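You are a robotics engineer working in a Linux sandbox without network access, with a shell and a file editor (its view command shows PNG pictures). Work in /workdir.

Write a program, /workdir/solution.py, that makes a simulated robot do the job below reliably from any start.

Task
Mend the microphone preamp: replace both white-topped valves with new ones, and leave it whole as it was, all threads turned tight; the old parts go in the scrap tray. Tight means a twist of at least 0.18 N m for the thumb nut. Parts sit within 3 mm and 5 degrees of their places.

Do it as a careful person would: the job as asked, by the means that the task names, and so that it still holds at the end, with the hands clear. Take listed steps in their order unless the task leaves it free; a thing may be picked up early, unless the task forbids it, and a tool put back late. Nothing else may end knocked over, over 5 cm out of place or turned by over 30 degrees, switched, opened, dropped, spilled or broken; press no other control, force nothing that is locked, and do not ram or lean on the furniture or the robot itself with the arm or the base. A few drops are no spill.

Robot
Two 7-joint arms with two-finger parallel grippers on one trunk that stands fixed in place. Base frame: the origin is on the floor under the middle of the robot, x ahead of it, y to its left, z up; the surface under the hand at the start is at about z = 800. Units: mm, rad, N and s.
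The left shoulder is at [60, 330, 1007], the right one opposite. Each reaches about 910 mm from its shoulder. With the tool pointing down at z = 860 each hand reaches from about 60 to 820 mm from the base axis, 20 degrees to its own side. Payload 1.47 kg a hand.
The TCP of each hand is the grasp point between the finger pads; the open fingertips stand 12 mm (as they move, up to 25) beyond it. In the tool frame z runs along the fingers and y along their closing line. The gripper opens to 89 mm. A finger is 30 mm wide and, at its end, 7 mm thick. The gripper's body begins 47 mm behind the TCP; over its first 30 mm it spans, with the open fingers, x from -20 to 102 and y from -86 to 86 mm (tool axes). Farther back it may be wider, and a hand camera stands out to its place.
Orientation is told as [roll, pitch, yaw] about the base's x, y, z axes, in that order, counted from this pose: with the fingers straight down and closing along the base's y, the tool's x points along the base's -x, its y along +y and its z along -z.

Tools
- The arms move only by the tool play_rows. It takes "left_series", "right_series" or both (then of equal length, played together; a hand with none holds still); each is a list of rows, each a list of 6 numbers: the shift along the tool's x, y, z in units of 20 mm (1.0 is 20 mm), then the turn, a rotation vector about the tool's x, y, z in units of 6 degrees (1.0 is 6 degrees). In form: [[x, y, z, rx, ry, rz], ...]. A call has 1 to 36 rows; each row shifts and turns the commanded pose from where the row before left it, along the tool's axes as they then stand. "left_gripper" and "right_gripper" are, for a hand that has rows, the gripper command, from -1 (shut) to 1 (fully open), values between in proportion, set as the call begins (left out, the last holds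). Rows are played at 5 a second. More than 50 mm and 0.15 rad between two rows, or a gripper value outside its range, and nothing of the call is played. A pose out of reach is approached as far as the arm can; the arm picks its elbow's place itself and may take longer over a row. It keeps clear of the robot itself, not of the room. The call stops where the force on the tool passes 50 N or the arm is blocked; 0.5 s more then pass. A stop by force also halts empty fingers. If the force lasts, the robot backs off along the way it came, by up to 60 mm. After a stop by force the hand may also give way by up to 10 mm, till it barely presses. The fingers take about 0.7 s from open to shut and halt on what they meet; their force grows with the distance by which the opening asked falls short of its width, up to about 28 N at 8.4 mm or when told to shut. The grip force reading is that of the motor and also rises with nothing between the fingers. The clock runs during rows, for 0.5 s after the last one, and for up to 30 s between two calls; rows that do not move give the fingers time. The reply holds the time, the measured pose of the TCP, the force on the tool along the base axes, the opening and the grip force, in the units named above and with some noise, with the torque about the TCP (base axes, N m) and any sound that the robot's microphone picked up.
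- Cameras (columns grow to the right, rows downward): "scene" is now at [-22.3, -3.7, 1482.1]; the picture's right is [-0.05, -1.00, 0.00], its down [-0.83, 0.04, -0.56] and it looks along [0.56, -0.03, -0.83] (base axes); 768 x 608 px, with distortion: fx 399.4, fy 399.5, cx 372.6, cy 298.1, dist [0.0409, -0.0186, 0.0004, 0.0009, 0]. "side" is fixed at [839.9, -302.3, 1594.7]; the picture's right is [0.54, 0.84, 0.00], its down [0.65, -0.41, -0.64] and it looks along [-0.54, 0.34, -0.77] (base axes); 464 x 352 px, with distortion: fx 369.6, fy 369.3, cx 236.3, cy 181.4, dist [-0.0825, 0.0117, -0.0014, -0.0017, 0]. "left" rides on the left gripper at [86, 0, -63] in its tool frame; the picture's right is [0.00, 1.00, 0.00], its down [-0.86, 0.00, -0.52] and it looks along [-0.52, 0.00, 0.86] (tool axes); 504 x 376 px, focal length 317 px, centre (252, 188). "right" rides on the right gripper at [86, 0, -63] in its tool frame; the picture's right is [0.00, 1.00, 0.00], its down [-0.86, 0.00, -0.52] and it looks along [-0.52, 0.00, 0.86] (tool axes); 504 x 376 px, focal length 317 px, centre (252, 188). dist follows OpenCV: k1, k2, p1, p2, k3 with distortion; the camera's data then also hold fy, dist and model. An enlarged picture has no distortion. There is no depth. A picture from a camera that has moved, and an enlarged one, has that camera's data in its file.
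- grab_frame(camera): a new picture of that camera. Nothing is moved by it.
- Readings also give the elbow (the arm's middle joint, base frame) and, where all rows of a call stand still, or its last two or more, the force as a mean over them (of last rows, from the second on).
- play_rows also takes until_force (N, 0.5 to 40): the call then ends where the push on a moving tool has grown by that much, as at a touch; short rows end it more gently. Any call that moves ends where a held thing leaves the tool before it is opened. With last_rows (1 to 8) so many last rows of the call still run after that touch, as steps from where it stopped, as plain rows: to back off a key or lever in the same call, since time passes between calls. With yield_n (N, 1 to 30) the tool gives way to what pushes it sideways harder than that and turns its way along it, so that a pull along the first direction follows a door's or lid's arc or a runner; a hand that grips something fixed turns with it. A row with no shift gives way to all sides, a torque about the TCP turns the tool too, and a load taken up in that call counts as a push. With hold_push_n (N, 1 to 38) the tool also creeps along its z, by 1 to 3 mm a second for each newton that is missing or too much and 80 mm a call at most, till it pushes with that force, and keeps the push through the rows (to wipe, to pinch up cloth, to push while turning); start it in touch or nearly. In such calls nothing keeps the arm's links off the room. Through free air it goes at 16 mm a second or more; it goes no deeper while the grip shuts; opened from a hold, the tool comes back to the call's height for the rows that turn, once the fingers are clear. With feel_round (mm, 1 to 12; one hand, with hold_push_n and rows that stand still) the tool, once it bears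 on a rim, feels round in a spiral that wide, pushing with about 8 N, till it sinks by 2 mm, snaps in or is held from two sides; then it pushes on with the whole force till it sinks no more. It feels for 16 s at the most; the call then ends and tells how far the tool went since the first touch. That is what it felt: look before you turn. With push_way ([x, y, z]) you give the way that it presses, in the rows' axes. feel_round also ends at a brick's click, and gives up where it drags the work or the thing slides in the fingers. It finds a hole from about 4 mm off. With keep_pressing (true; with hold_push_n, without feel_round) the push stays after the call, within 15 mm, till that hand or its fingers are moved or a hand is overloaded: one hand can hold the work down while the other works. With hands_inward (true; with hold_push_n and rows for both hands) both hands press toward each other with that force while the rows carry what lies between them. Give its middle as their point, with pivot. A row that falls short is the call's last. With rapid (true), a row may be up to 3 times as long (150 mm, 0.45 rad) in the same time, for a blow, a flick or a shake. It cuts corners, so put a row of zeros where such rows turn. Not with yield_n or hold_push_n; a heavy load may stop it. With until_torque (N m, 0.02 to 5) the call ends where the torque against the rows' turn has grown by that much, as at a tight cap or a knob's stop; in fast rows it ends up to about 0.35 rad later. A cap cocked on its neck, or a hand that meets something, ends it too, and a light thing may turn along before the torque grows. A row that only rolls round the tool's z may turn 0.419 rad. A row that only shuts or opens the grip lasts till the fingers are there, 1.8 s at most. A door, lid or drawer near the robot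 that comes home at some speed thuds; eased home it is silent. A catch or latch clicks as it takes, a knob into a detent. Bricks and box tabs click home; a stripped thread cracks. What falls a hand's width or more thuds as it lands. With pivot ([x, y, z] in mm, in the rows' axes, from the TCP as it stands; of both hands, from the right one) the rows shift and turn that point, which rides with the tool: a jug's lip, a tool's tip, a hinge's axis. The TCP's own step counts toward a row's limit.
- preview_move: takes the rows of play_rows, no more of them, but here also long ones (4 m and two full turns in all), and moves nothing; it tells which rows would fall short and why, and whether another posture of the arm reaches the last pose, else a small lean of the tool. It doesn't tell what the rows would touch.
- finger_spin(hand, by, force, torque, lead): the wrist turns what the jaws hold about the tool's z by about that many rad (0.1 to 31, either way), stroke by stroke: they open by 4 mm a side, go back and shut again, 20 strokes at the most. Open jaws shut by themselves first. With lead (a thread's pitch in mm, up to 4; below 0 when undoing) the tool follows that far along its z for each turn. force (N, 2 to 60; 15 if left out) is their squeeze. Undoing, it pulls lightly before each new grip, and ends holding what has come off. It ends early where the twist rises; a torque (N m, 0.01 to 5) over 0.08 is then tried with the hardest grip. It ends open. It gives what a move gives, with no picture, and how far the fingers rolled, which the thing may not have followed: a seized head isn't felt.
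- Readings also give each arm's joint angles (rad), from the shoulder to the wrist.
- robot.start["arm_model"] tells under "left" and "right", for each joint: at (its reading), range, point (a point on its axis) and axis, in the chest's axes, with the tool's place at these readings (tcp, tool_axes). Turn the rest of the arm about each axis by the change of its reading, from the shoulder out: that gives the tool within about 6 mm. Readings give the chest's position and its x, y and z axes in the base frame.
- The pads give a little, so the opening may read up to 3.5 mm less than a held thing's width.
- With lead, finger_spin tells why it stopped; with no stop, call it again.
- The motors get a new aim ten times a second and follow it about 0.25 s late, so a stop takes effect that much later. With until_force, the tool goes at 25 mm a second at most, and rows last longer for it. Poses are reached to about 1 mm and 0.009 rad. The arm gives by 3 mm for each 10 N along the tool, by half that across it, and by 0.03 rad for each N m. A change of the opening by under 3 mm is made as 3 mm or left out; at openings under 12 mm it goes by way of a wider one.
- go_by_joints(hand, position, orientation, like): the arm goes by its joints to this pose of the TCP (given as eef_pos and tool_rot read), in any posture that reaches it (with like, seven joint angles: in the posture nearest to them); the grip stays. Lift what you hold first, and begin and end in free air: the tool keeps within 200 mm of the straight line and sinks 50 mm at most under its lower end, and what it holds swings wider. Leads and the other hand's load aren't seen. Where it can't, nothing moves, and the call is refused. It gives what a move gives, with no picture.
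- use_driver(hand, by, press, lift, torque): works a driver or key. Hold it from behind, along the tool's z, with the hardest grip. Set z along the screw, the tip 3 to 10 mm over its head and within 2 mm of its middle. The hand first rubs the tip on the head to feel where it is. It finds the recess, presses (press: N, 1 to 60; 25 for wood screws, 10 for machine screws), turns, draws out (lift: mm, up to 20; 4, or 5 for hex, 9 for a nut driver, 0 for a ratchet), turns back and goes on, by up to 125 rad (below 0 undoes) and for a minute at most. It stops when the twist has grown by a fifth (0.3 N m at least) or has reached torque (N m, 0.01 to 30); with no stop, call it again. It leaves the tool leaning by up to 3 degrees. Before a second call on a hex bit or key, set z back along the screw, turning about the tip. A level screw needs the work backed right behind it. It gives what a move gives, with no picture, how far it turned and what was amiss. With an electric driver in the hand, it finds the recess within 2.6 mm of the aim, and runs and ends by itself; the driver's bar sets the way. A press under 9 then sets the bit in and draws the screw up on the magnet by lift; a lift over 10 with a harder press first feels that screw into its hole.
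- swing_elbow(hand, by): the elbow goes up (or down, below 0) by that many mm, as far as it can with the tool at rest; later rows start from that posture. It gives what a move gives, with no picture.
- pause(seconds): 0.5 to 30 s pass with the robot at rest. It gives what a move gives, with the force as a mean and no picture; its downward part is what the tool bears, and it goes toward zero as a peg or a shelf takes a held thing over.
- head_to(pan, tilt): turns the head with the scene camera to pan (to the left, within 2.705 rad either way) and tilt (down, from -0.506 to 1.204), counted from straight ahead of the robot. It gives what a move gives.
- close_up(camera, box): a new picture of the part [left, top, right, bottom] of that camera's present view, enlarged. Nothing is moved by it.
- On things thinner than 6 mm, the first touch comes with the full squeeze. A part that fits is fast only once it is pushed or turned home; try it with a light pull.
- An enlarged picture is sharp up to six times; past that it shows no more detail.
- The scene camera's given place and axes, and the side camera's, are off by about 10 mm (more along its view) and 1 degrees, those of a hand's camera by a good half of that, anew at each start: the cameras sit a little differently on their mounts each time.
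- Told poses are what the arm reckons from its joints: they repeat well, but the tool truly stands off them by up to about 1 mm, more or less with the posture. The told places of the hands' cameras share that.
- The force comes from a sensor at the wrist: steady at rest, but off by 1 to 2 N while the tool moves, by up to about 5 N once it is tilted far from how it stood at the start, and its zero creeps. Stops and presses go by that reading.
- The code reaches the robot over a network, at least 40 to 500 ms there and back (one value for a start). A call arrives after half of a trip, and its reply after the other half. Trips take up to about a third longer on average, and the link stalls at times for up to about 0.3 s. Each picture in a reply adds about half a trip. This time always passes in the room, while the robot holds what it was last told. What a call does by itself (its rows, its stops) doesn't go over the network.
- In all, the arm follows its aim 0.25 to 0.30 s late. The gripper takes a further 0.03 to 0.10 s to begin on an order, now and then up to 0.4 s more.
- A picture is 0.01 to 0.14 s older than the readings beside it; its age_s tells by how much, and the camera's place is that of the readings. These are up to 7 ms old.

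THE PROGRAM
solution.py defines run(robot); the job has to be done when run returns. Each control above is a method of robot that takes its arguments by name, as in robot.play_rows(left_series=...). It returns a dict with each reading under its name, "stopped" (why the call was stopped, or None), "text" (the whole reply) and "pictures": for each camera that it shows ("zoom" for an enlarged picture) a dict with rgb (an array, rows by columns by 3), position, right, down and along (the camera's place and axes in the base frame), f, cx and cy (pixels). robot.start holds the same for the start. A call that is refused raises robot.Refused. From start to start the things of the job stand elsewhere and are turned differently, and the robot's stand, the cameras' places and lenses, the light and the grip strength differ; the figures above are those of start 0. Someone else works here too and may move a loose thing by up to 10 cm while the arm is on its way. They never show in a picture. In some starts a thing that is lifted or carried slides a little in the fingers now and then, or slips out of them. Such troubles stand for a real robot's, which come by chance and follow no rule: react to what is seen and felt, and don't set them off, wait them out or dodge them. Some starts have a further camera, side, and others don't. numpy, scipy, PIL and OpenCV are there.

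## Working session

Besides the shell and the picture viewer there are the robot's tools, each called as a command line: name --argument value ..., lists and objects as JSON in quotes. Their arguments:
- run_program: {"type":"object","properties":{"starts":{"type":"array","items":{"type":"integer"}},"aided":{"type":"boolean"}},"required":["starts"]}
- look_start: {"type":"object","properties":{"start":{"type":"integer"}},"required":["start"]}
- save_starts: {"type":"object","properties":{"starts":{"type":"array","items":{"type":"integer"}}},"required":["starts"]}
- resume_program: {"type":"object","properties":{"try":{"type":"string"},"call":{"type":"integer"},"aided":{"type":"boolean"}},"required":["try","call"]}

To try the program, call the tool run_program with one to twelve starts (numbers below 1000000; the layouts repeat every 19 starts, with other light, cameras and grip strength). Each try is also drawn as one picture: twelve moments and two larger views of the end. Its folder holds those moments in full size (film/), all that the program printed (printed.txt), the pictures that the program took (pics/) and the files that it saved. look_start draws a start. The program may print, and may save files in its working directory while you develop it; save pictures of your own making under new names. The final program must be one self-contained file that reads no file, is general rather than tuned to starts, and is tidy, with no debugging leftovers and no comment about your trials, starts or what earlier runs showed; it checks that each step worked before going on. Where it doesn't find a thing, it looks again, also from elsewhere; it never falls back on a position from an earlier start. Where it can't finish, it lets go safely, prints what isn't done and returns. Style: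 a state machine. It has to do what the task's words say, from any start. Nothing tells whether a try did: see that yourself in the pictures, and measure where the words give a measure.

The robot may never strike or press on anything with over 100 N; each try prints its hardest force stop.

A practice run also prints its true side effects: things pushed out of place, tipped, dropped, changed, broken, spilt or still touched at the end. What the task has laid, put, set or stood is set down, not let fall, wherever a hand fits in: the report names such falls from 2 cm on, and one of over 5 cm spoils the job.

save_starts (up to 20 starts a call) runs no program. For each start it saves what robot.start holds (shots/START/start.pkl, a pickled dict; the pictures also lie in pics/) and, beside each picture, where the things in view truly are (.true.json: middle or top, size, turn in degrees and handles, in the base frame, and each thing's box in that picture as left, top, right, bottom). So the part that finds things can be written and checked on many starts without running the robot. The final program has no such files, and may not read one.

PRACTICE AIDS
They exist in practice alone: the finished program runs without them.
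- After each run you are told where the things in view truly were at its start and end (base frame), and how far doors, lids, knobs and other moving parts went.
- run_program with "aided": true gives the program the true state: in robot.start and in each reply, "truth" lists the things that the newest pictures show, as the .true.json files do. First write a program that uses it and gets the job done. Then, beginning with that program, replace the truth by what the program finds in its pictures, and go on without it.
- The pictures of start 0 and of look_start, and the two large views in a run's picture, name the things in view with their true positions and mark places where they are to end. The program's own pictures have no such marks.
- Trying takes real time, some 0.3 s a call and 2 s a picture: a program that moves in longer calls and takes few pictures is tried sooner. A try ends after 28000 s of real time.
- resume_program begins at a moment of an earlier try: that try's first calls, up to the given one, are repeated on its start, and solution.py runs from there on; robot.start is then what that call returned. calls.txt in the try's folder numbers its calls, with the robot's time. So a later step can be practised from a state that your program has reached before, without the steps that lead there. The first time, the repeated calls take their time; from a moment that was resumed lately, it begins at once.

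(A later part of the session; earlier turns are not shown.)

View /workdir/v/a.png

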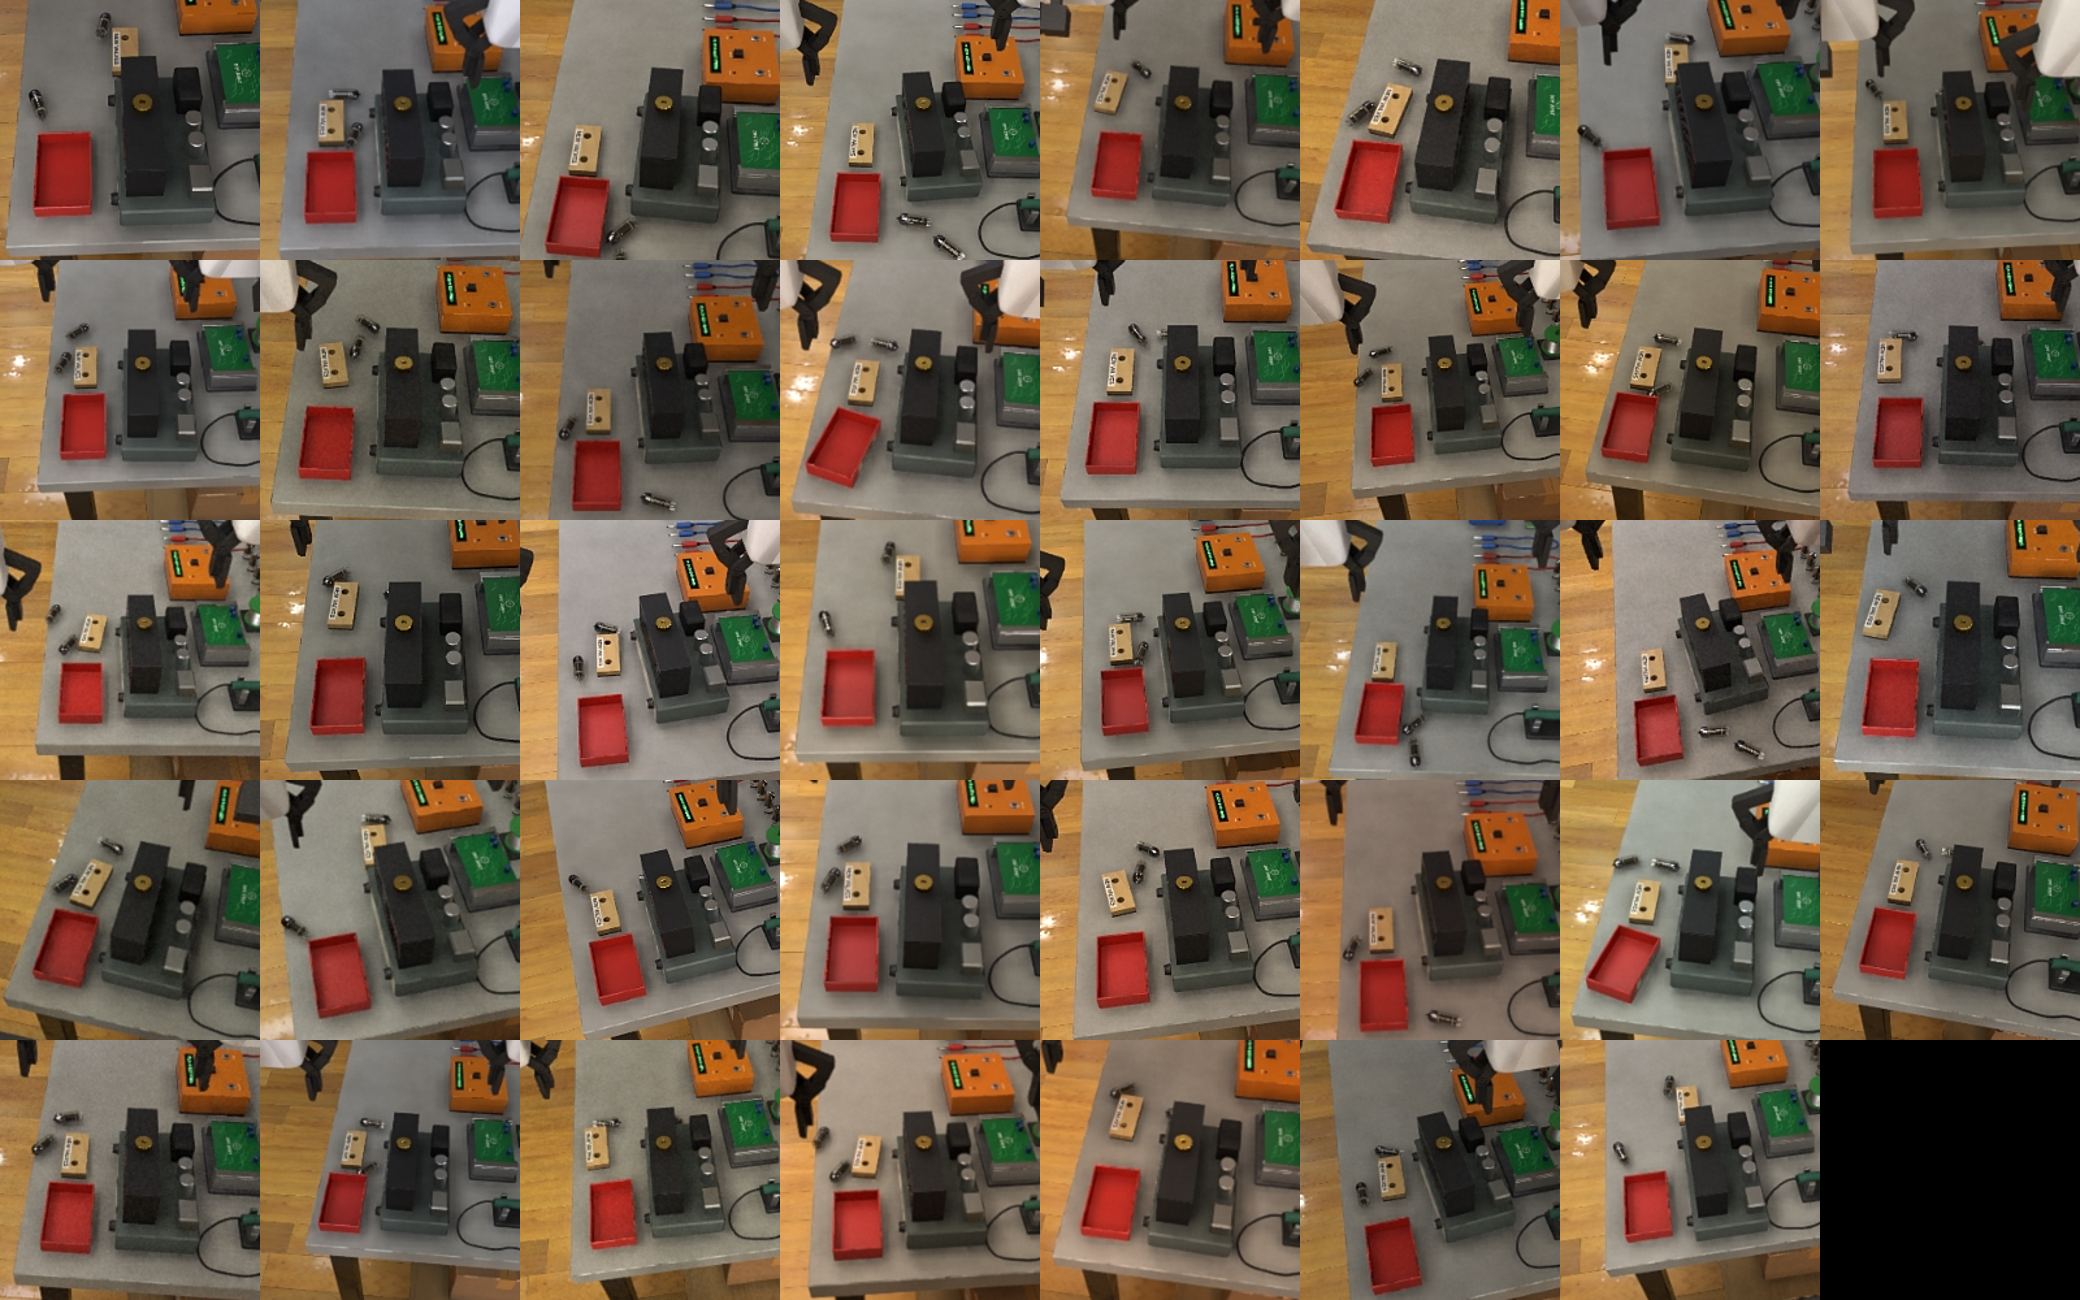

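```bash
cd /workdir; ls; ls runs; cat lib0.py lib1.py lib2.py
```

```text
ex1.py
ex2.py
ex3.py
ex4.py
ex5.py
ex6.py
ex7.py
lib0.py
lib1.py
lib2.py
mont.py
ortho.py
pics
runs
shots
solution.py
start0
summ.py
v
002_start0
003_start0
004_start0
005_start0
006_start0
007_start0
008_start0
import numpy as np, cv2, pickle
from scipy.spatial.transform import Rotation as Rot
np.set_printoptions(precision=2, suppress=True, linewidth=160)
R0 = np.diag([-1.0, 1.0, -1.0])
def rpy(r=0, p=0, y=0):
    return Rot.from_euler('xyz', [r, p, y]).as_matrix() @ R0
def to_rpy(R):
    return Rot.from_matrix(R @ R0).as_euler('xyz')
D = np.pi / 180
class Bot:
    def __init__(s, robot):
        s.r = robot; s.last = robot.start; s.n = 0; s.truth = {}
        s.note(robot.start)
    def note(s, rep):
        s.last = rep
        if 'truth' in rep:
            s.tr = rep['truth']
        return rep
    def pose(s, h):
        return np.array(s.last[h + '_eef_pos'], float), rpy(*s.last[h + '_tool_rot'])
    def rows(s, p0, Ra, p1, Rb, step=40., ang=0.13, n=None):
        rv = Rot.from_matrix(Ra.T @ Rb).as_rotvec()
        if n is None:
            n = int(max(1, np.ceil(np.linalg.norm(p1 - p0) / step), np.ceil(np.linalg.norm(rv) / ang)))
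        out = []; R = Ra
        for i in range(n):
            out.append(list(R.T @ (p1 - p0) / n / 20) + list(rv / n / (6 * D)))
            R = R @ Rot.from_rotvec(rv / n).as_matrix()
        return [[float(v) for v in r] for r in out]
    def move(s, h, p=None, R=None, grip=None, step=40., ang=0.13, n=None, tail=0, **kw):
        p0, Ra = s.pose(h)
        p = p0 if p is None else np.array(p, float)
        R = Ra if R is None else R
        rows = s.rows(p0, Ra, p, R, step, ang, n) + [[0.] * 6] * tail
        while rows:
            a = {h + '_series': rows[:36]}; rows = rows[36:]
            if grip is not None: a[h + '_gripper'] = grip
            rep = s.note(s.r.play_rows(**a, **kw))
            if rep['stopped']: break
        q, Rq = s.pose(h)
        print(f"{h} t={rep['time']} want", p, 'err', q - p, 'rerr', Rot.from_matrix(Rq @ R.T).as_rotvec() / D, 'F', rep[h + '_force'], 'T', rep[h + '_wrist_torque'], 'w', rep[h + '_gripper_width'], rep[h + '_grasp_force'], rep['stopped'], list(rep.get('pictures', {})))
        return rep
    def call(s, name, **kw):
        rep = s.note(getattr(s.r, name)(**kw))
        return rep
    def save(s, name, pic):
        cv2.imwrite(name + '.png', pic['rgb'][:, :, ::-1])
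        pickle.dump(pic, open(name + '.pkl', 'wb'))
    def snap(s, cam, name, box=None):
        if box is None:
            rep = s.r.grab_frame(camera=cam); pic = rep['pictures'][cam]
        else:
            rep = s.r.close_up(camera=cam, box=box); pic = rep['pictures']['zoom']
        if 'truth' in rep: pic['truth'] = rep['truth']
        s.save(name, pic)
        return pic
def project(pic, P):
    d = np.asarray(P, float) - pic['position']
    z = d @ pic['along']
    return np.stack([pic['cx'] + pic['f'] * (d @ pic['right']) / z, pic['cy'] + pic['f'] * (d @ pic['down']) / z], -1)
CAM = np.array([86., 0, -63]); ALONG = np.array([-0.5175, 0, 0.8557])
def look_pose(target, dist, R):
    "TCP place so that the hand camera looks at target from dist"
    return np.array(target, float) - R @ ALONG * dist - R @ CAM
def ori(yaw, tx=0.0, ty=0.0):
    "tool turned by yaw about the vertical, then leaned so that it points toward (tx, ty) by that many rad"
    return Rot.from_rotvec([ty, -tx, 0]).as_matrix() @ Rot.from_euler('z', yaw).as_matrix() @ R0
def unori(R, h):
    z = R[:, 2]; s = np.hypot(z[0], z[1]); t = np.arctan2(s, -z[2])
    tx, ty = (z[:2] / s * t) if s > 1e-9 else (0., 0.)
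    M = Rot.from_rotvec([ty, -tx, 0]).as_matrix().T @ R @ R0
    yaw = np.arctan2(M[1, 0], M[0, 0]); mid = (130 if h == 'left' else -130) * D
    return np.array([(yaw - mid + np.pi) % (2 * np.pi) - np.pi + mid, tx, ty])
def go(b, h, p, R, grip=None, step=40., **kw):
    p0, Ra = b.pose(h); p = np.array(p, float)
    a0, a1 = unori(Ra, h), unori(R, h)
    n = int(max(1, np.ceil(np.linalg.norm(p - p0) / step), np.ceil((abs(a1[0] - a0[0]) + np.linalg.norm(a1[1:] - a0[1:])) / 0.14)))
    rows = []; Rp = Ra
    for i in range(1, n + 1):
        Rn = ori(*(a0 + (a1 - a0) * i / n))
        rows.append([float(v) for v in list(Rp.T @ (p - p0) / n / 20) + list(Rot.from_matrix(Rp.T @ Rn).as_rotvec() / (6 * D))]); Rp = Rn
    while rows:
        a = {h + '_series': rows[:36]}; rows = rows[36:]
        if grip is not None: a[h + '_gripper'] = grip
        rep = b.note(b.r.play_rows(**a, **kw))
        if rep['stopped']: break
    q, Rq = b.pose(h)
    print(f"{h} t={rep['time']} want", p, 'err', q - p, 'rerr', Rot.from_matrix(Rq @ R.T).as_rotvec() / D, 'F', rep[h + '_force'], 'w', rep[h + '_gripper_width'], 'q', rep[h + '_joint angles'], 'el', rep[h + '_elbow'], rep['stopped'], extra(rep))
    return rep
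def extra(rep):
    return ' | '.join(l for l in rep['text'].split('\n') if not l.startswith(('chest', 'head', 'left_', 'right_', 'time', 'stopped')))
def tr(rep, *names):
    for t in rep.get('truth', []):
        if any(n in t['name'] for n in names): print('    ', t['name'], t.get('centre'), t.get('yaw'), t.get('tilt'), t.get('foot_top_z'))
def G(w): return float(np.clip(w / 44.45 - 1, -1, 1))
def frame(z, x):
    z = np.array(z, float) / np.linalg.norm(z); x = np.array(x, float); x = x - z * (x @ z); x /= np.linalg.norm(x)
    return np.stack([x, np.cross(z, x), z], 1)
class H:
    def __init__(s, b, h):
        s.b = b; s.h = h; s.sync()
    def sync(s):
        s.p, s.R = s.b.pose(s.h)
    def play(s, rows, grip=None, **kw):
        a = {s.h + '_series': rows}
        if grip is not None: a[s.h + '_gripper'] = grip
        return s.b.note(s.b.r.play_rows(**a, **kw))
    def go(s, p=None, R=None, grip=None, step=40., tail=0, quiet=False, **kw):
        p = s.p if p is None else np.array(p, float); R = s.R if R is None else R
        a0, a1 = unori(s.R, s.h), unori(R, s.h)
        n = int(max(1, np.ceil(np.linalg.norm(p - s.p) / step), np.ceil((abs(a1[0] - a0[0]) + np.linalg.norm(a1[1:] - a0[1:])) / 0.14)))
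        rows = []; Rp = s.R
        for i in range(1, n + 1):
            Rn = ori(*(a0 + (a1 - a0) * i / n))
            rows.append([float(v) for v in list(Rp.T @ (p - s.p) / n / 20) + list(Rot.from_matrix(Rp.T @ Rn).as_rotvec() / (6 * D))]); Rp = Rn
        rows += [[0.] * 6] * tail
        while rows:
            rep = s.play(rows[:36], grip, **kw); rows = rows[36:]
            if rep['stopped']: break
        if rep['stopped']: s.sync()
        else: s.p, s.R = p, R
        q, Rq = s.b.pose(s.h); h = s.h
        if not quiet: print(f"{h} t={rep['time']} want", p, 'err', q - p, 'rerr', Rot.from_matrix(Rq @ R.T).as_rotvec() / D, 'F', rep[h + '_force'], 'w', rep[h + '_gripper_width'], (rep['stopped'] or '')[:60])
        return rep
    def settle(s, p, R=None):
        s.go(p, R, tail=1, quiet=True)
        q, Rq = s.b.pose(s.h)
        if np.linalg.norm(q - p) > 0.3:
            s.p = q; s.R = Rq
            s.go(p, R, tail=1, quiet=True)
def extra(rep):
    return ' | '.join(l for l in rep['text'].split('\n') if not l.startswith(('chest', 'head', 'left_', 'right_', 'time', 'stopped', 'left joints', 'right joints')))
```

```bash
cd /workdir; cat summ.py; python3 summ.py | head -150; cat ortho.py
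```

```text
import json,glob,pickle,sys
for s in range(19):
    th={}
    for f in sorted(glob.glob(f'shots/{s}/pics/*.true.json')):
        for t in json.load(open(f))['things']:
            if 'centre' in t: th[(t['name'],tuple(t['centre']))]=t
    d=pickle.load(open(f'shots/{s}/start.pkl','rb'))
    print('---',s,list(d['pictures']),d['left_eef_pos'],d['right_eef_pos'],d['head pan, tilt'],d['chest position'])
    for k,t in sorted(th.items()):
        print('   ',t['name'],t['centre'],t.get('size'),t.get('yaw'),t.get('tilt'),t.get('foot_top_z'))
--- 0 ['scene', 'right', 'left', 'side'] [352.0, 172.1, 1210.0] [358.4, -158.1, 1222.9] [-0.047, 0.974] [-0.1, -0.0, 1007.0]
    circuit board [510.0, -220.0, 850.0] [120.0, 80.0, 16.0] 180.0 0 [842.0, 858.0]
    circuit board holder [510.0, -220.0, 823.0] [160.0, 100.0, 47.0] 180.0 0 [800.0, 847.0]
    microphone preamp [387.0, -68.0, 869.0] [230.0, 141.0, 138.0] -180.0 0 [800.0, 938.0]
    scrap tray [355.0, 70.0, 815.0] [125.0, 80.0, 30.0] 180.0 0 [800.0, 830.0]
    silver-topped valve [318.0, -44.0, 884.0] [22.0, 22.0, 60.0] -180.0 0 [854.0, 914.0]
    silver-topped valve [414.0, -44.0, 884.0] [22.0, 22.0, 60.0] -180.0 0 [854.0, 914.0]
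    silver-topped valve [485.0, 115.0, 811.0] [22.0, 22.0, 60.0] 18.0 90 [800.0, 822.0]
    silver-topped valve [657.0, 7.0, 811.0] [22.0, 22.0, 60.0] -14.0 90 [800.0, 822.0]
    soldering iron [352.0, -302.0, 841.0] [183.0, 18.0, 18.0] -90.0 15 [830.0, 852.0]
    soldering iron cord [297.0, -270.0, 809.0] None None None None
    soldering iron rest [350.0, -300.0, 825.0] [170.0, 60.0, 50.0] -90.0 0 [800.0, 850.0]
    thumb nut [387.0, -44.0, 934.0] [27.0, 27.0, 15.0] -180.0 0 [927.0, 942.0]
    valve guard [387.0, -44.0, 889.0] [185.0, 51.0, 75.0] -180.0 0 [852.0, 927.0]
    white-topped valve [360.0, -44.0, 884.0] [22.0, 22.0, 60.0] -180.0 0 [854.0, 914.0]
    white-topped valve [456.0, -44.0, 884.0] [22.0, 22.0, 60.0] -180.0 0 [854.0, 914.0]
--- 1 ['scene', 'right', 'left', 'side'] [364.3, 143.0, 1176.2] [345.7, -182.6, 1155.8] [-0.03, 0.88] [-0.1, -0.1, 1007.1]
    circuit board [610.0, -270.0, 850.0] [120.0, 80.0, 16.0] 180.0 0 [842.0, 858.0]
    circuit board holder [610.0, -270.0, 823.0] [160.0, 100.0, 47.0] 180.0 0 [800.0, 847.0]
    microphone preamp [515.0, -119.0, 869.0] [230.0, 141.0, 138.0] 180.0 0 [800.0, 938.0]
    scrap tray [455.0, 20.0, 815.0] [125.0, 80.0, 30.0] 180.0 0 [800.0, 830.0]
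    silver-topped valve [446.0, -94.0, 884.0] [22.0, 22.0, 60.0] 180.0 0 [854.0, 914.0]
    silver-topped valve [542.0, -94.0, 884.0] [22.0, 22.0, 60.0] 180.0 0 [854.0, 914.0]
    silver-topped valve [567.0, -21.0, 811.0] [22.0, 22.0, 60.0] -19.0 90 [800.0, 822.0]
    silver-topped valve [670.0, -5.0, 811.0] [22.0, 22.0, 60.0] -92.0 90 [800.0, 822.0]
    soldering iron [452.0, -352.0, 841.0] [183.0, 18.0, 18.0] -90.0 15 [830.0, 852.0]
    soldering iron cord [397.0, -320.0, 809.0] None None None None
    soldering iron rest [450.0, -350.0, 825.0] [170.0, 60.0, 50.0] -90.0 0 [800.0, 850.0]
    thumb nut [515.0, -94.0, 934.0] [27.0, 27.0, 15.0] 180.0 0 [927.0, 942.0]
    valve guard [515.0, -94.0, 889.0] [185.0, 51.0, 75.0] 180.0 0 [852.0, 927.0]
    white-topped valve [488.0, -94.0, 884.0] [22.0, 22.0, 60.0] 180.0 0 [854.0, 914.0]
    white-topped valve [584.0, -94.0, 884.0] [22.0, 22.0, 60.0] 180.0 0 [854.0, 914.0]
--- 2 ['scene', 'right', 'left', 'side'] [342.0, 189.3, 1227.2] [361.5, -150.4, 1222.9] [0.11, 0.899] [0.1, -0.0, 1007.0]
    circuit board [560.0, -170.0, 850.0] [120.0, 80.0, 16.0] 180.0 0 [842.0, 858.0]
    microphone preamp [536.0, -29.0, 869.0] [230.0, 141.0, 138.0] 177.0 0 [800.0, 938.0]
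    scrap tray [415.0, 114.0, 815.0] [125.0, 80.0, 30.0] -2.0 0 [800.0, 830.0]
    silver-topped valve [332.0, 44.0, 811.0] [22.0, 22.0, 60.0] -172.0 90 [800.0, 822.0]
    silver-topped valve [393.0, 47.0, 811.0] [22.0, 22.0, 60.0] 135.0 90 [800.0, 822.0]
    soldering iron [402.0, -252.0, 841.0] [183.0, 18.0, 18.0] -90.0 15 [830.0, 852.0]
    soldering iron cord [347.0, -220.0, 809.0] None None None None
    soldering iron rest [400.0, -250.0, 825.0] [170.0, 60.0, 50.0] -90.0 0 [800.0, 850.0]
    thumb nut [538.0, -4.0, 934.0] [27.0, 27.0, 15.0] 177.0 0 [927.0, 942.0]
    valve guard [538.0, -4.0, 889.0] [185.0, 51.0, 75.0] 177.0 0 [852.0, 927.0]
--- 3 ['scene', 'right', 'left', 'side'] [360.3, 154.0, 1123.4] [360.1, -154.0, 1178.4] [0.028, 0.965] [0.1, -0.2, 1006.8]
    circuit board [510.0, -220.0, 850.0] [120.0, 80.0, 16.0] 180.0 0 [842.0, 858.0]
    microphone preamp [490.0, -66.0, 869.0] [230.0, 141.0, 138.0] -174.0 0 [800.0, 938.0]
    scrap tray [355.0, 70.0, 815.0] [125.0, 80.0, 30.0] 180.0 0 [800.0, 830.0]
    silver-topped valve [282.0, -88.0, 811.0] [22.0, 22.0, 60.0] 51.0 90 [800.0, 822.0]
    silver-topped valve [331.0, -32.0, 811.0] [22.0, 22.0, 60.0] 83.0 90 [800.0, 822.0]
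    silver-topped valve [419.0, -50.0, 884.0] [22.0, 22.0, 60.0] -174.0 0 [854.0, 914.0]
    silver-topped valve [514.0, -39.0, 884.0] [22.0, 22.0, 60.0] -174.0 0 [854.0, 914.0]
    soldering iron [352.0, -302.0, 841.0] [183.0, 18.0, 18.0] -90.0 15 [830.0, 852.0]
    soldering iron cord [297.0, -270.0, 809.0] None None None None
    soldering iron rest [350.0, -300.0, 825.0] [170.0, 60.0, 50.0] -90.0 0 [800.0, 850.0]
    thumb nut [488.0, -42.0, 934.0] [27.0, 27.0, 15.0] -174.0 0 [927.0, 942.0]
    valve guard [488.0, -42.0, 889.0] [185.0, 51.0, 75.0] -174.0 0 [852.0, 927.0]
    valve holder [500.0, 70.0, 808.0] [100.0, 45.0, 16.0] 180.0 0 [800.0, 816.0]
    white-topped valve [461.0, -45.0, 884.0] [22.0, 22.0, 60.0] -174.0 0 [854.0, 914.0]
    white-topped valve [556.0, -34.0, 884.0] [22.0, 22.0, 60.0] -174.0 0 [854.0, 914.0]
--- 4 ['scene', 'right', 'left', 'side'] [374.6, 114.5, 1125.2] [357.6, -159.3, 1134.0] [0.106, 1.0] [0.0, 0.1, 1007.1]
    circuit board [510.0, -220.0, 850.0] [120.0, 80.0, 16.0] 180.0 0 [842.0, 858.0]
    circuit board holder [510.0, -220.0, 823.0] [160.0, 100.0, 47.0] 180.0 0 [800.0, 847.0]
    microphone preamp [409.0, -58.0, 869.0] [230.0, 141.0, 138.0] 179.0 0 [800.0, 938.0]
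    scrap tray [355.0, 70.0, 815.0] [125.0, 80.0, 30.0] 180.0 0 [800.0, 830.0]
    silver-topped valve [340.0, -32.0, 884.0] [22.0, 22.0, 60.0] 179.0 0 [854.0, 914.0]
    silver-topped valve [555.0, -57.0, 811.0] [22.0, 22.0, 60.0] -146.0 90 [800.0, 822.0]
    silver-topped valve [595.0, 47.0, 811.0] [22.0, 22.0, 60.0] -132.0 90 [800.0, 822.0]
    solder wire reel [540.0, -318.0, 831.0] [60.0, 110.0, 46.0] -90.0 0 [808.0, 854.0]
    soldering iron [352.0, -302.0, 841.0] [183.0, 18.0, 18.0] -90.0 15 [830.0, 852.0]
    soldering iron cord [297.0, -270.0, 809.0] None None None None
    soldering iron rest [350.0, -300.0, 825.0] [170.0, 60.0, 50.0] -90.0 0 [800.0, 850.0]
    thumb nut [409.0, -34.0, 934.0] [27.0, 27.0, 15.0] 179.0 0 [927.0, 942.0]
    valve guard [409.0, -34.0, 889.0] [185.0, 51.0, 75.0] 179.0 0 [852.0, 927.0]
    valve holder [529.0, 102.0, 808.0] [100.0, 45.0, 16.0] 171.0 0 [800.0, 816.0]
    white-topped valve [382.0, -33.0, 884.0] [22.0, 22.0, 60.0] 179.0 0 [854.0, 914.0]
--- 5 ['scene', 'right', 'left', 'side'] [297.3, 255.3, 1209.2] [457.8, -67.1, 1150.2] [0.113, 0.993] [0.0, 0.2, 1007.1]
    circuit board [460.0, -120.0, 850.0] [120.0, 80.0, 16.0] -180.0 0 [842.0, 858.0]
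    circuit board holder [460.0, -120.0, 823.0] [160.0, 100.0, 47.0] -180.0 0 [800.0, 847.0]
    lead tester [660.0, -95.0, 826.0] [150.0, 130.0, 52.0] -180.0 0 [800.0, 852.0]
    lead tester test button [660.0, -90.0, 856.0] None None None None
    microphone preamp [373.0, 36.0, 869.0] [230.0, 141.0, 138.0] 178.0 0 [800.0, 938.0]
    preamp valve [600.0, -245.0, 826.0] [22.0, 22.0, 52.0] 180.0 0 [800.0, 852.0]
    silver-topped valve [305.0, 64.0, 884.0] [22.0, 22.0, 60.0] 178.0 0 [854.0, 914.0]
    silver-topped valve [432.0, 214.0, 811.0] [22.0, 22.0, 60.0] -36.0 90 [800.0, 822.0]
    silver-topped valve [542.0, 150.0, 811.0] [22.0, 22.0, 60.0] -111.0 90 [800.0, 822.0]
    solder reel stand [515.0, -218.0, 833.0] [64.0, 70.0, 66.0] -90.0 0 [800.0, 866.0]
    solder wire reel [490.0, -218.0, 831.0] [60.0, 110.0, 46.0] -90.0 0 [808.0, 854.0]
    soldering iron [302.0, -202.0, 841.0] [183.0, 18.0, 18.0] -90.0 15 [830.0, 852.0]
    soldering iron rest [300.0, -200.0, 825.0] [170.0, 60.0, 50.0] -90.0 0 [800.0, 850.0]
    thumb nut [374.0, 61.0, 934.0] [27.0, 27.0, 15.0] 178.0 0 [927.0, 942.0]
    valve guard [374.0, 61.0, 889.0] [185.0, 51.0, 75.0] 178.0 0 [852.0, 927.0]
--- 6 ['scene', 'right', 'left', 'side'] [318.1, 39.0, 1153.5] [321.2, -223.6, 1194.4] [-0.108, 0.935] [0.0, 0.1, 1007.0]
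    circuit board [510.0, -320.0, 850.0] [120.0, 80.0, 16.0] 180.0 0 [842.0, 858.0]
    circuit board holder [510.0, -320.0, 823.0] [160.0, 100.0, 47.0] 180.0 0 [800.0, 847.0]
    microphone preamp [415.0, -169.0, 869.0] [230.0, 141.0, 138.0] 180.0 0 [800.0, 938.0]
    scrap tray [355.0, -30.0, 815.0] [125.0, 80.0, 30.0] 180.0 0 [800.0, 830.0]
    silver-topped valve [346.0, -144.0, 884.0] [22.0, 22.0, 60.0] 180.0 0 [854.0, 914.0]
    silver-topped valve [442.0, -144.0, 884.0] [22.0, 22.0, 60.0] 180.0 0 [854.0, 914.0]
    silver-topped valve [460.0, 28.0, 811.0] [22.0, 22.0, 60.0] 40.0 90 [800.0, 822.0]
    silver-topped valve [686.0, -158.0, 810.0] [22.0, 22.0, 60.0] -18.0 90 [795.0, 826.0]
    soldering iron [352.0, -402.0, 841.0] [183.0, 18.0, 18.0] -90.0 15 [830.0, 852.0]
    soldering iron cord [297.0, -370.0, 809.0] None None None None
    soldering iron rest [350.0, -400.0, 825.0] [170.0, 60.0, 50.0] -90.0 0 [800.0, 850.0]
    thumb nut [415.0, -144.0, 934.0] [27.0, 27.0, 15.0] 180.0 0 [927.0, 942.0]
    valve guard [415.0, -144.0, 889.0] [185.0, 51.0, 75.0] 180.0 0 [852.0, 927.0]
    white-topped valve [388.0, -144.0, 884.0] [22.0, 22.0, 60.0] 180.0 0 [854.0, 914.0]
    white-topped valve [484.0, -144.0, 884.0] [22.0, 22.0, 60.0] 180.0 0 [854.0, 914.0]
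--- 7 ['scene', 'right', 'left', 'side'] [384.7, 73.3, 1149.0] [348.1, -178.6, 1124.6] [-0.031, 0.878] [-0.0, 0.2, 1006.9]
    circuit board [610.0, -270.0, 850.0] [120.0, 80.0, 16.0] 180.0 0 [842.0, 858.0]
    circuit board holder [610.0, -270.0, 823.0] [160.0, 100.0, 47.0] 180.0 0 [800.0, 847.0]
    microphone preamp [515.0, -119.0, 869.0] [230.0, 141.0, 138.0] 180.0 0 [800.0, 938.0]
    scrap tray [455.0, 20.0, 815.0] [125.0, 80.0, 30.0] 180.0 0 [800.0, 830.0]
    silver-topped valve [446.0, -94.0, 884.0] [22.0, 22.0, 60.0] 180.0 0 [854.0, 914.0]
    silver-topped valve [665.0, -92.0, 811.0] [22.0, 22.0, 60.0] -100.0 90 [800.0, 822.0]
    silver-topped valve [689.0, 60.0, 811.0] [22.0, 22.0, 60.0] 28.0 90 [800.0, 822.0]
    soldering iron [452.0, -352.0, 841.0] [183.0, 18.0, 18.0] -90.0 15 [830.0, 852.0]
    soldering iron cord [397.0, -320.0, 809.0] None None None None
    soldering iron rest [450.0, -350.0, 825.0] [170.0, 60.0, 50.0] -90.0 0 [800.0, 850.0]
    thumb nut [515.0, -94.0, 934.0] [27.0, 27.0, 15.0] 180.0 0 [927.0, 942.0]
    tip temperature knob [452.0, -501.0, 846.0] None None None None
    valve guard [515.0, -94.0, 889.0] [185.0, 51.0, 75.0] 180.0 0 [852.0, 927.0]
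    valve holder [600.0, 20.0, 808.0] [100.0, 45.0, 16.0] 180.0 0 [800.0, 816.0]
    white-topped valve [488.0, -94.0, 884.0] [22.0, 22.0, 60.0] 180.0 0 [854.0, 914.0]
--- 8 ['scene', 'right', 'left', 'side'] [369.3, 131.0, 1175.0] [367.9, -135.1, 1154.4] [-0.045, 0.929] [0.0, -0.0, 1007.2]
    circuit board [560.0, -220.0, 850.0] [120.0, 80.0, 16.0] 180.0 0 [842.0, 858.0]
    circuit board holder [560.0, -220.0, 823.0] [160.0, 100.0, 47.0] 180.0 0 [800.0, 847.0]
    microphone preamp [445.0, -62.0, 869.0] [230.0, 141.0, 138.0] 177.0 0 [800.0, 938.0]
    scrap tray [405.0, 70.0, 815.0] [125.0, 80.0, 30.0] 180.0 0 [800.0, 830.0]
    silver-topped valve [560.0, 118.0, 811.0] [22.0, 22.0, 60.0] -23.0 90 [800.0, 822.0]
    silver-topped valve [648.0, 90.0, 811.0] [22.0, 22.0, 60.0] -51.0 90 [800.0, 822.0]
    solder wire reel [590.0, -318.0, 831.0] [60.0, 110.0, 46.0] -90.0 0 [808.0, 854.0]
    soldering iron [402.0, -302.0, 841.0] [183.0, 18.0, 18.0] -90.0 15 [830.0, 852.0]
    soldering iron cord [347.0, -270.0, 809.0] None None None None
    soldering iron rest [400.0, -300.0, 825.0] [170.0, 60.0, 50.0] -90.0 0 [800.0, 850.0]
    thumb nut [446.0, -38.0, 934.0] [27.0, 27.0, 15.0] 177.0 0 [927.0, 942.0]
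    tip temperature knob [402.0, -451.0, 846.0] None None None None
    valve guard [446.0, -38.0, 889.0] [185.0, 51.0, 75.0] 177.0 0 [852.0, 927.0]
    valve holder [550.0, 70.0, 808.0] [100.0, 45.0, 16.0] 180.0 0 [800.0, 816.0]
--- 9 ['scene', 'right', 'left', 'side'] [370.8, 125.7, 1128.9] [341.9, -190.3, 1190.7] [0.038, 0.885] [-0.0, 0.0, 1007.1]
    circuit board [610.0, -220.0, 850.0] [120.0, 80.0, 16.0] 180.0 0 [842.0, 858.0]
    microphone preamp [515.0, -69.0, 869.0] [230.0, 141.0, 138.0] 180.0 0 [800.0, 938.0]
    scrap tray [455.0, 70.0, 815.0] [125.0, 80.0, 30.0] 180.0 0 [800.0, 830.0]
    silver-topped valve [446.0, -44.0, 884.0] [22.0, 22.0, 60.0] 180.0 0 [854.0, 914.0]
    silver-topped valve [682.0, 31.0, 810.0] [22.0, 22.0, 60.0] -105.0 90 [795.0, 826.0]
    silver-topped valve [744.0, 12.0, 811.0] [22.0, 22.0, 60.0] -130.0 90 [800.0, 822.0]
    soldering iron [452.0, -302.0, 841.0] [183.0, 18.0, 18.0] -90.0 15 [830.0, 852.0]
    soldering iron cord [397.0, -270.0, 809.0] None None None None
    soldering iron rest [450.0, -300.0, 825.0] [170.0, 60.0, 50.0] -90.0 0 [800.0, 850.0]
    thumb nut [515.0, -44.0, 934.0] [27.0, 27.0, 15.0] 180.0 0 [927.0, 942.0]
    tip temperature knob [452.0, -451.0, 846.0] None None None None
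import pickle,cv2,numpy as np
from PIL import Image
def proj(pic,P):
    d=P-pic['position']; z=d@pic['along']; x=d@pic['right']/z; y=d@pic['down']/z
    if 'dist' in pic:
        k1,k2,p1,p2,k3=pic['dist']; r2=x*x+y*y; g=1+k1*r2+k2*r2*r2+k3*r2**3
        x,y=x*g+2*p1*x*y+p2*(r2+2*x*x),y*g+p1*(r2+2*y*y)+2*p2*x*y
    return pic['cx']+pic['f']*x,pic['cy']+pic.get('fy',pic['f'])*y
X,Y=np.meshgrid(np.arange(900,150,-1.5),np.arange(300,-400,-1.5),indexing='ij')
P=np.stack([X,Y,np.full_like(X,800)],-1)
ims=[]
for s in range(19):
    d=pickle.load(open(f'shots/{s}/start.pkl','rb')); pic=d['pictures']['scene']
    u,v=proj(pic,P); im=cv2.remap(pic['rgb'],u.astype('f4'),v.astype('f4'),cv2.INTER_CUBIC)
    for sy in (330,-330):
        cv2.circle(im,(int((300-sy)/1.5),int((900-60)/1.5)),int(705/1.5),(0,255,255),1)
    cv2.putText(im,str(s),(5,25),0,0.9,(255,255,255),2)
    ims.append(im)
ims.append(ims[0]*0)
for k in range(2):
    a=ims[k*10:k*10+10]
    Image.fromarray(np.vstack([np.hstack(a[:5]),np.hstack(a[5:])])).save(f'v/o{k}.png')Traceback (most recent call last):
  File "/workdir/summ.py", line 10, in <module>
    print('   ',t['name'],t['centre'],t.get('size'),t.get('yaw'),t.get('tilt'),t.get('foot_top_z'))
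    ~~~~~^^^^^^^^^^^^^^^^^^^^^^^^^^^^^^^^^^^^^^^^^^^^^^^^^^^^^^^^^^^^^^^^^^^^^^^^^^^^^^^^^^^^^^^^^^
BrokenPipeError: [Errno 32] Broken pipe
```

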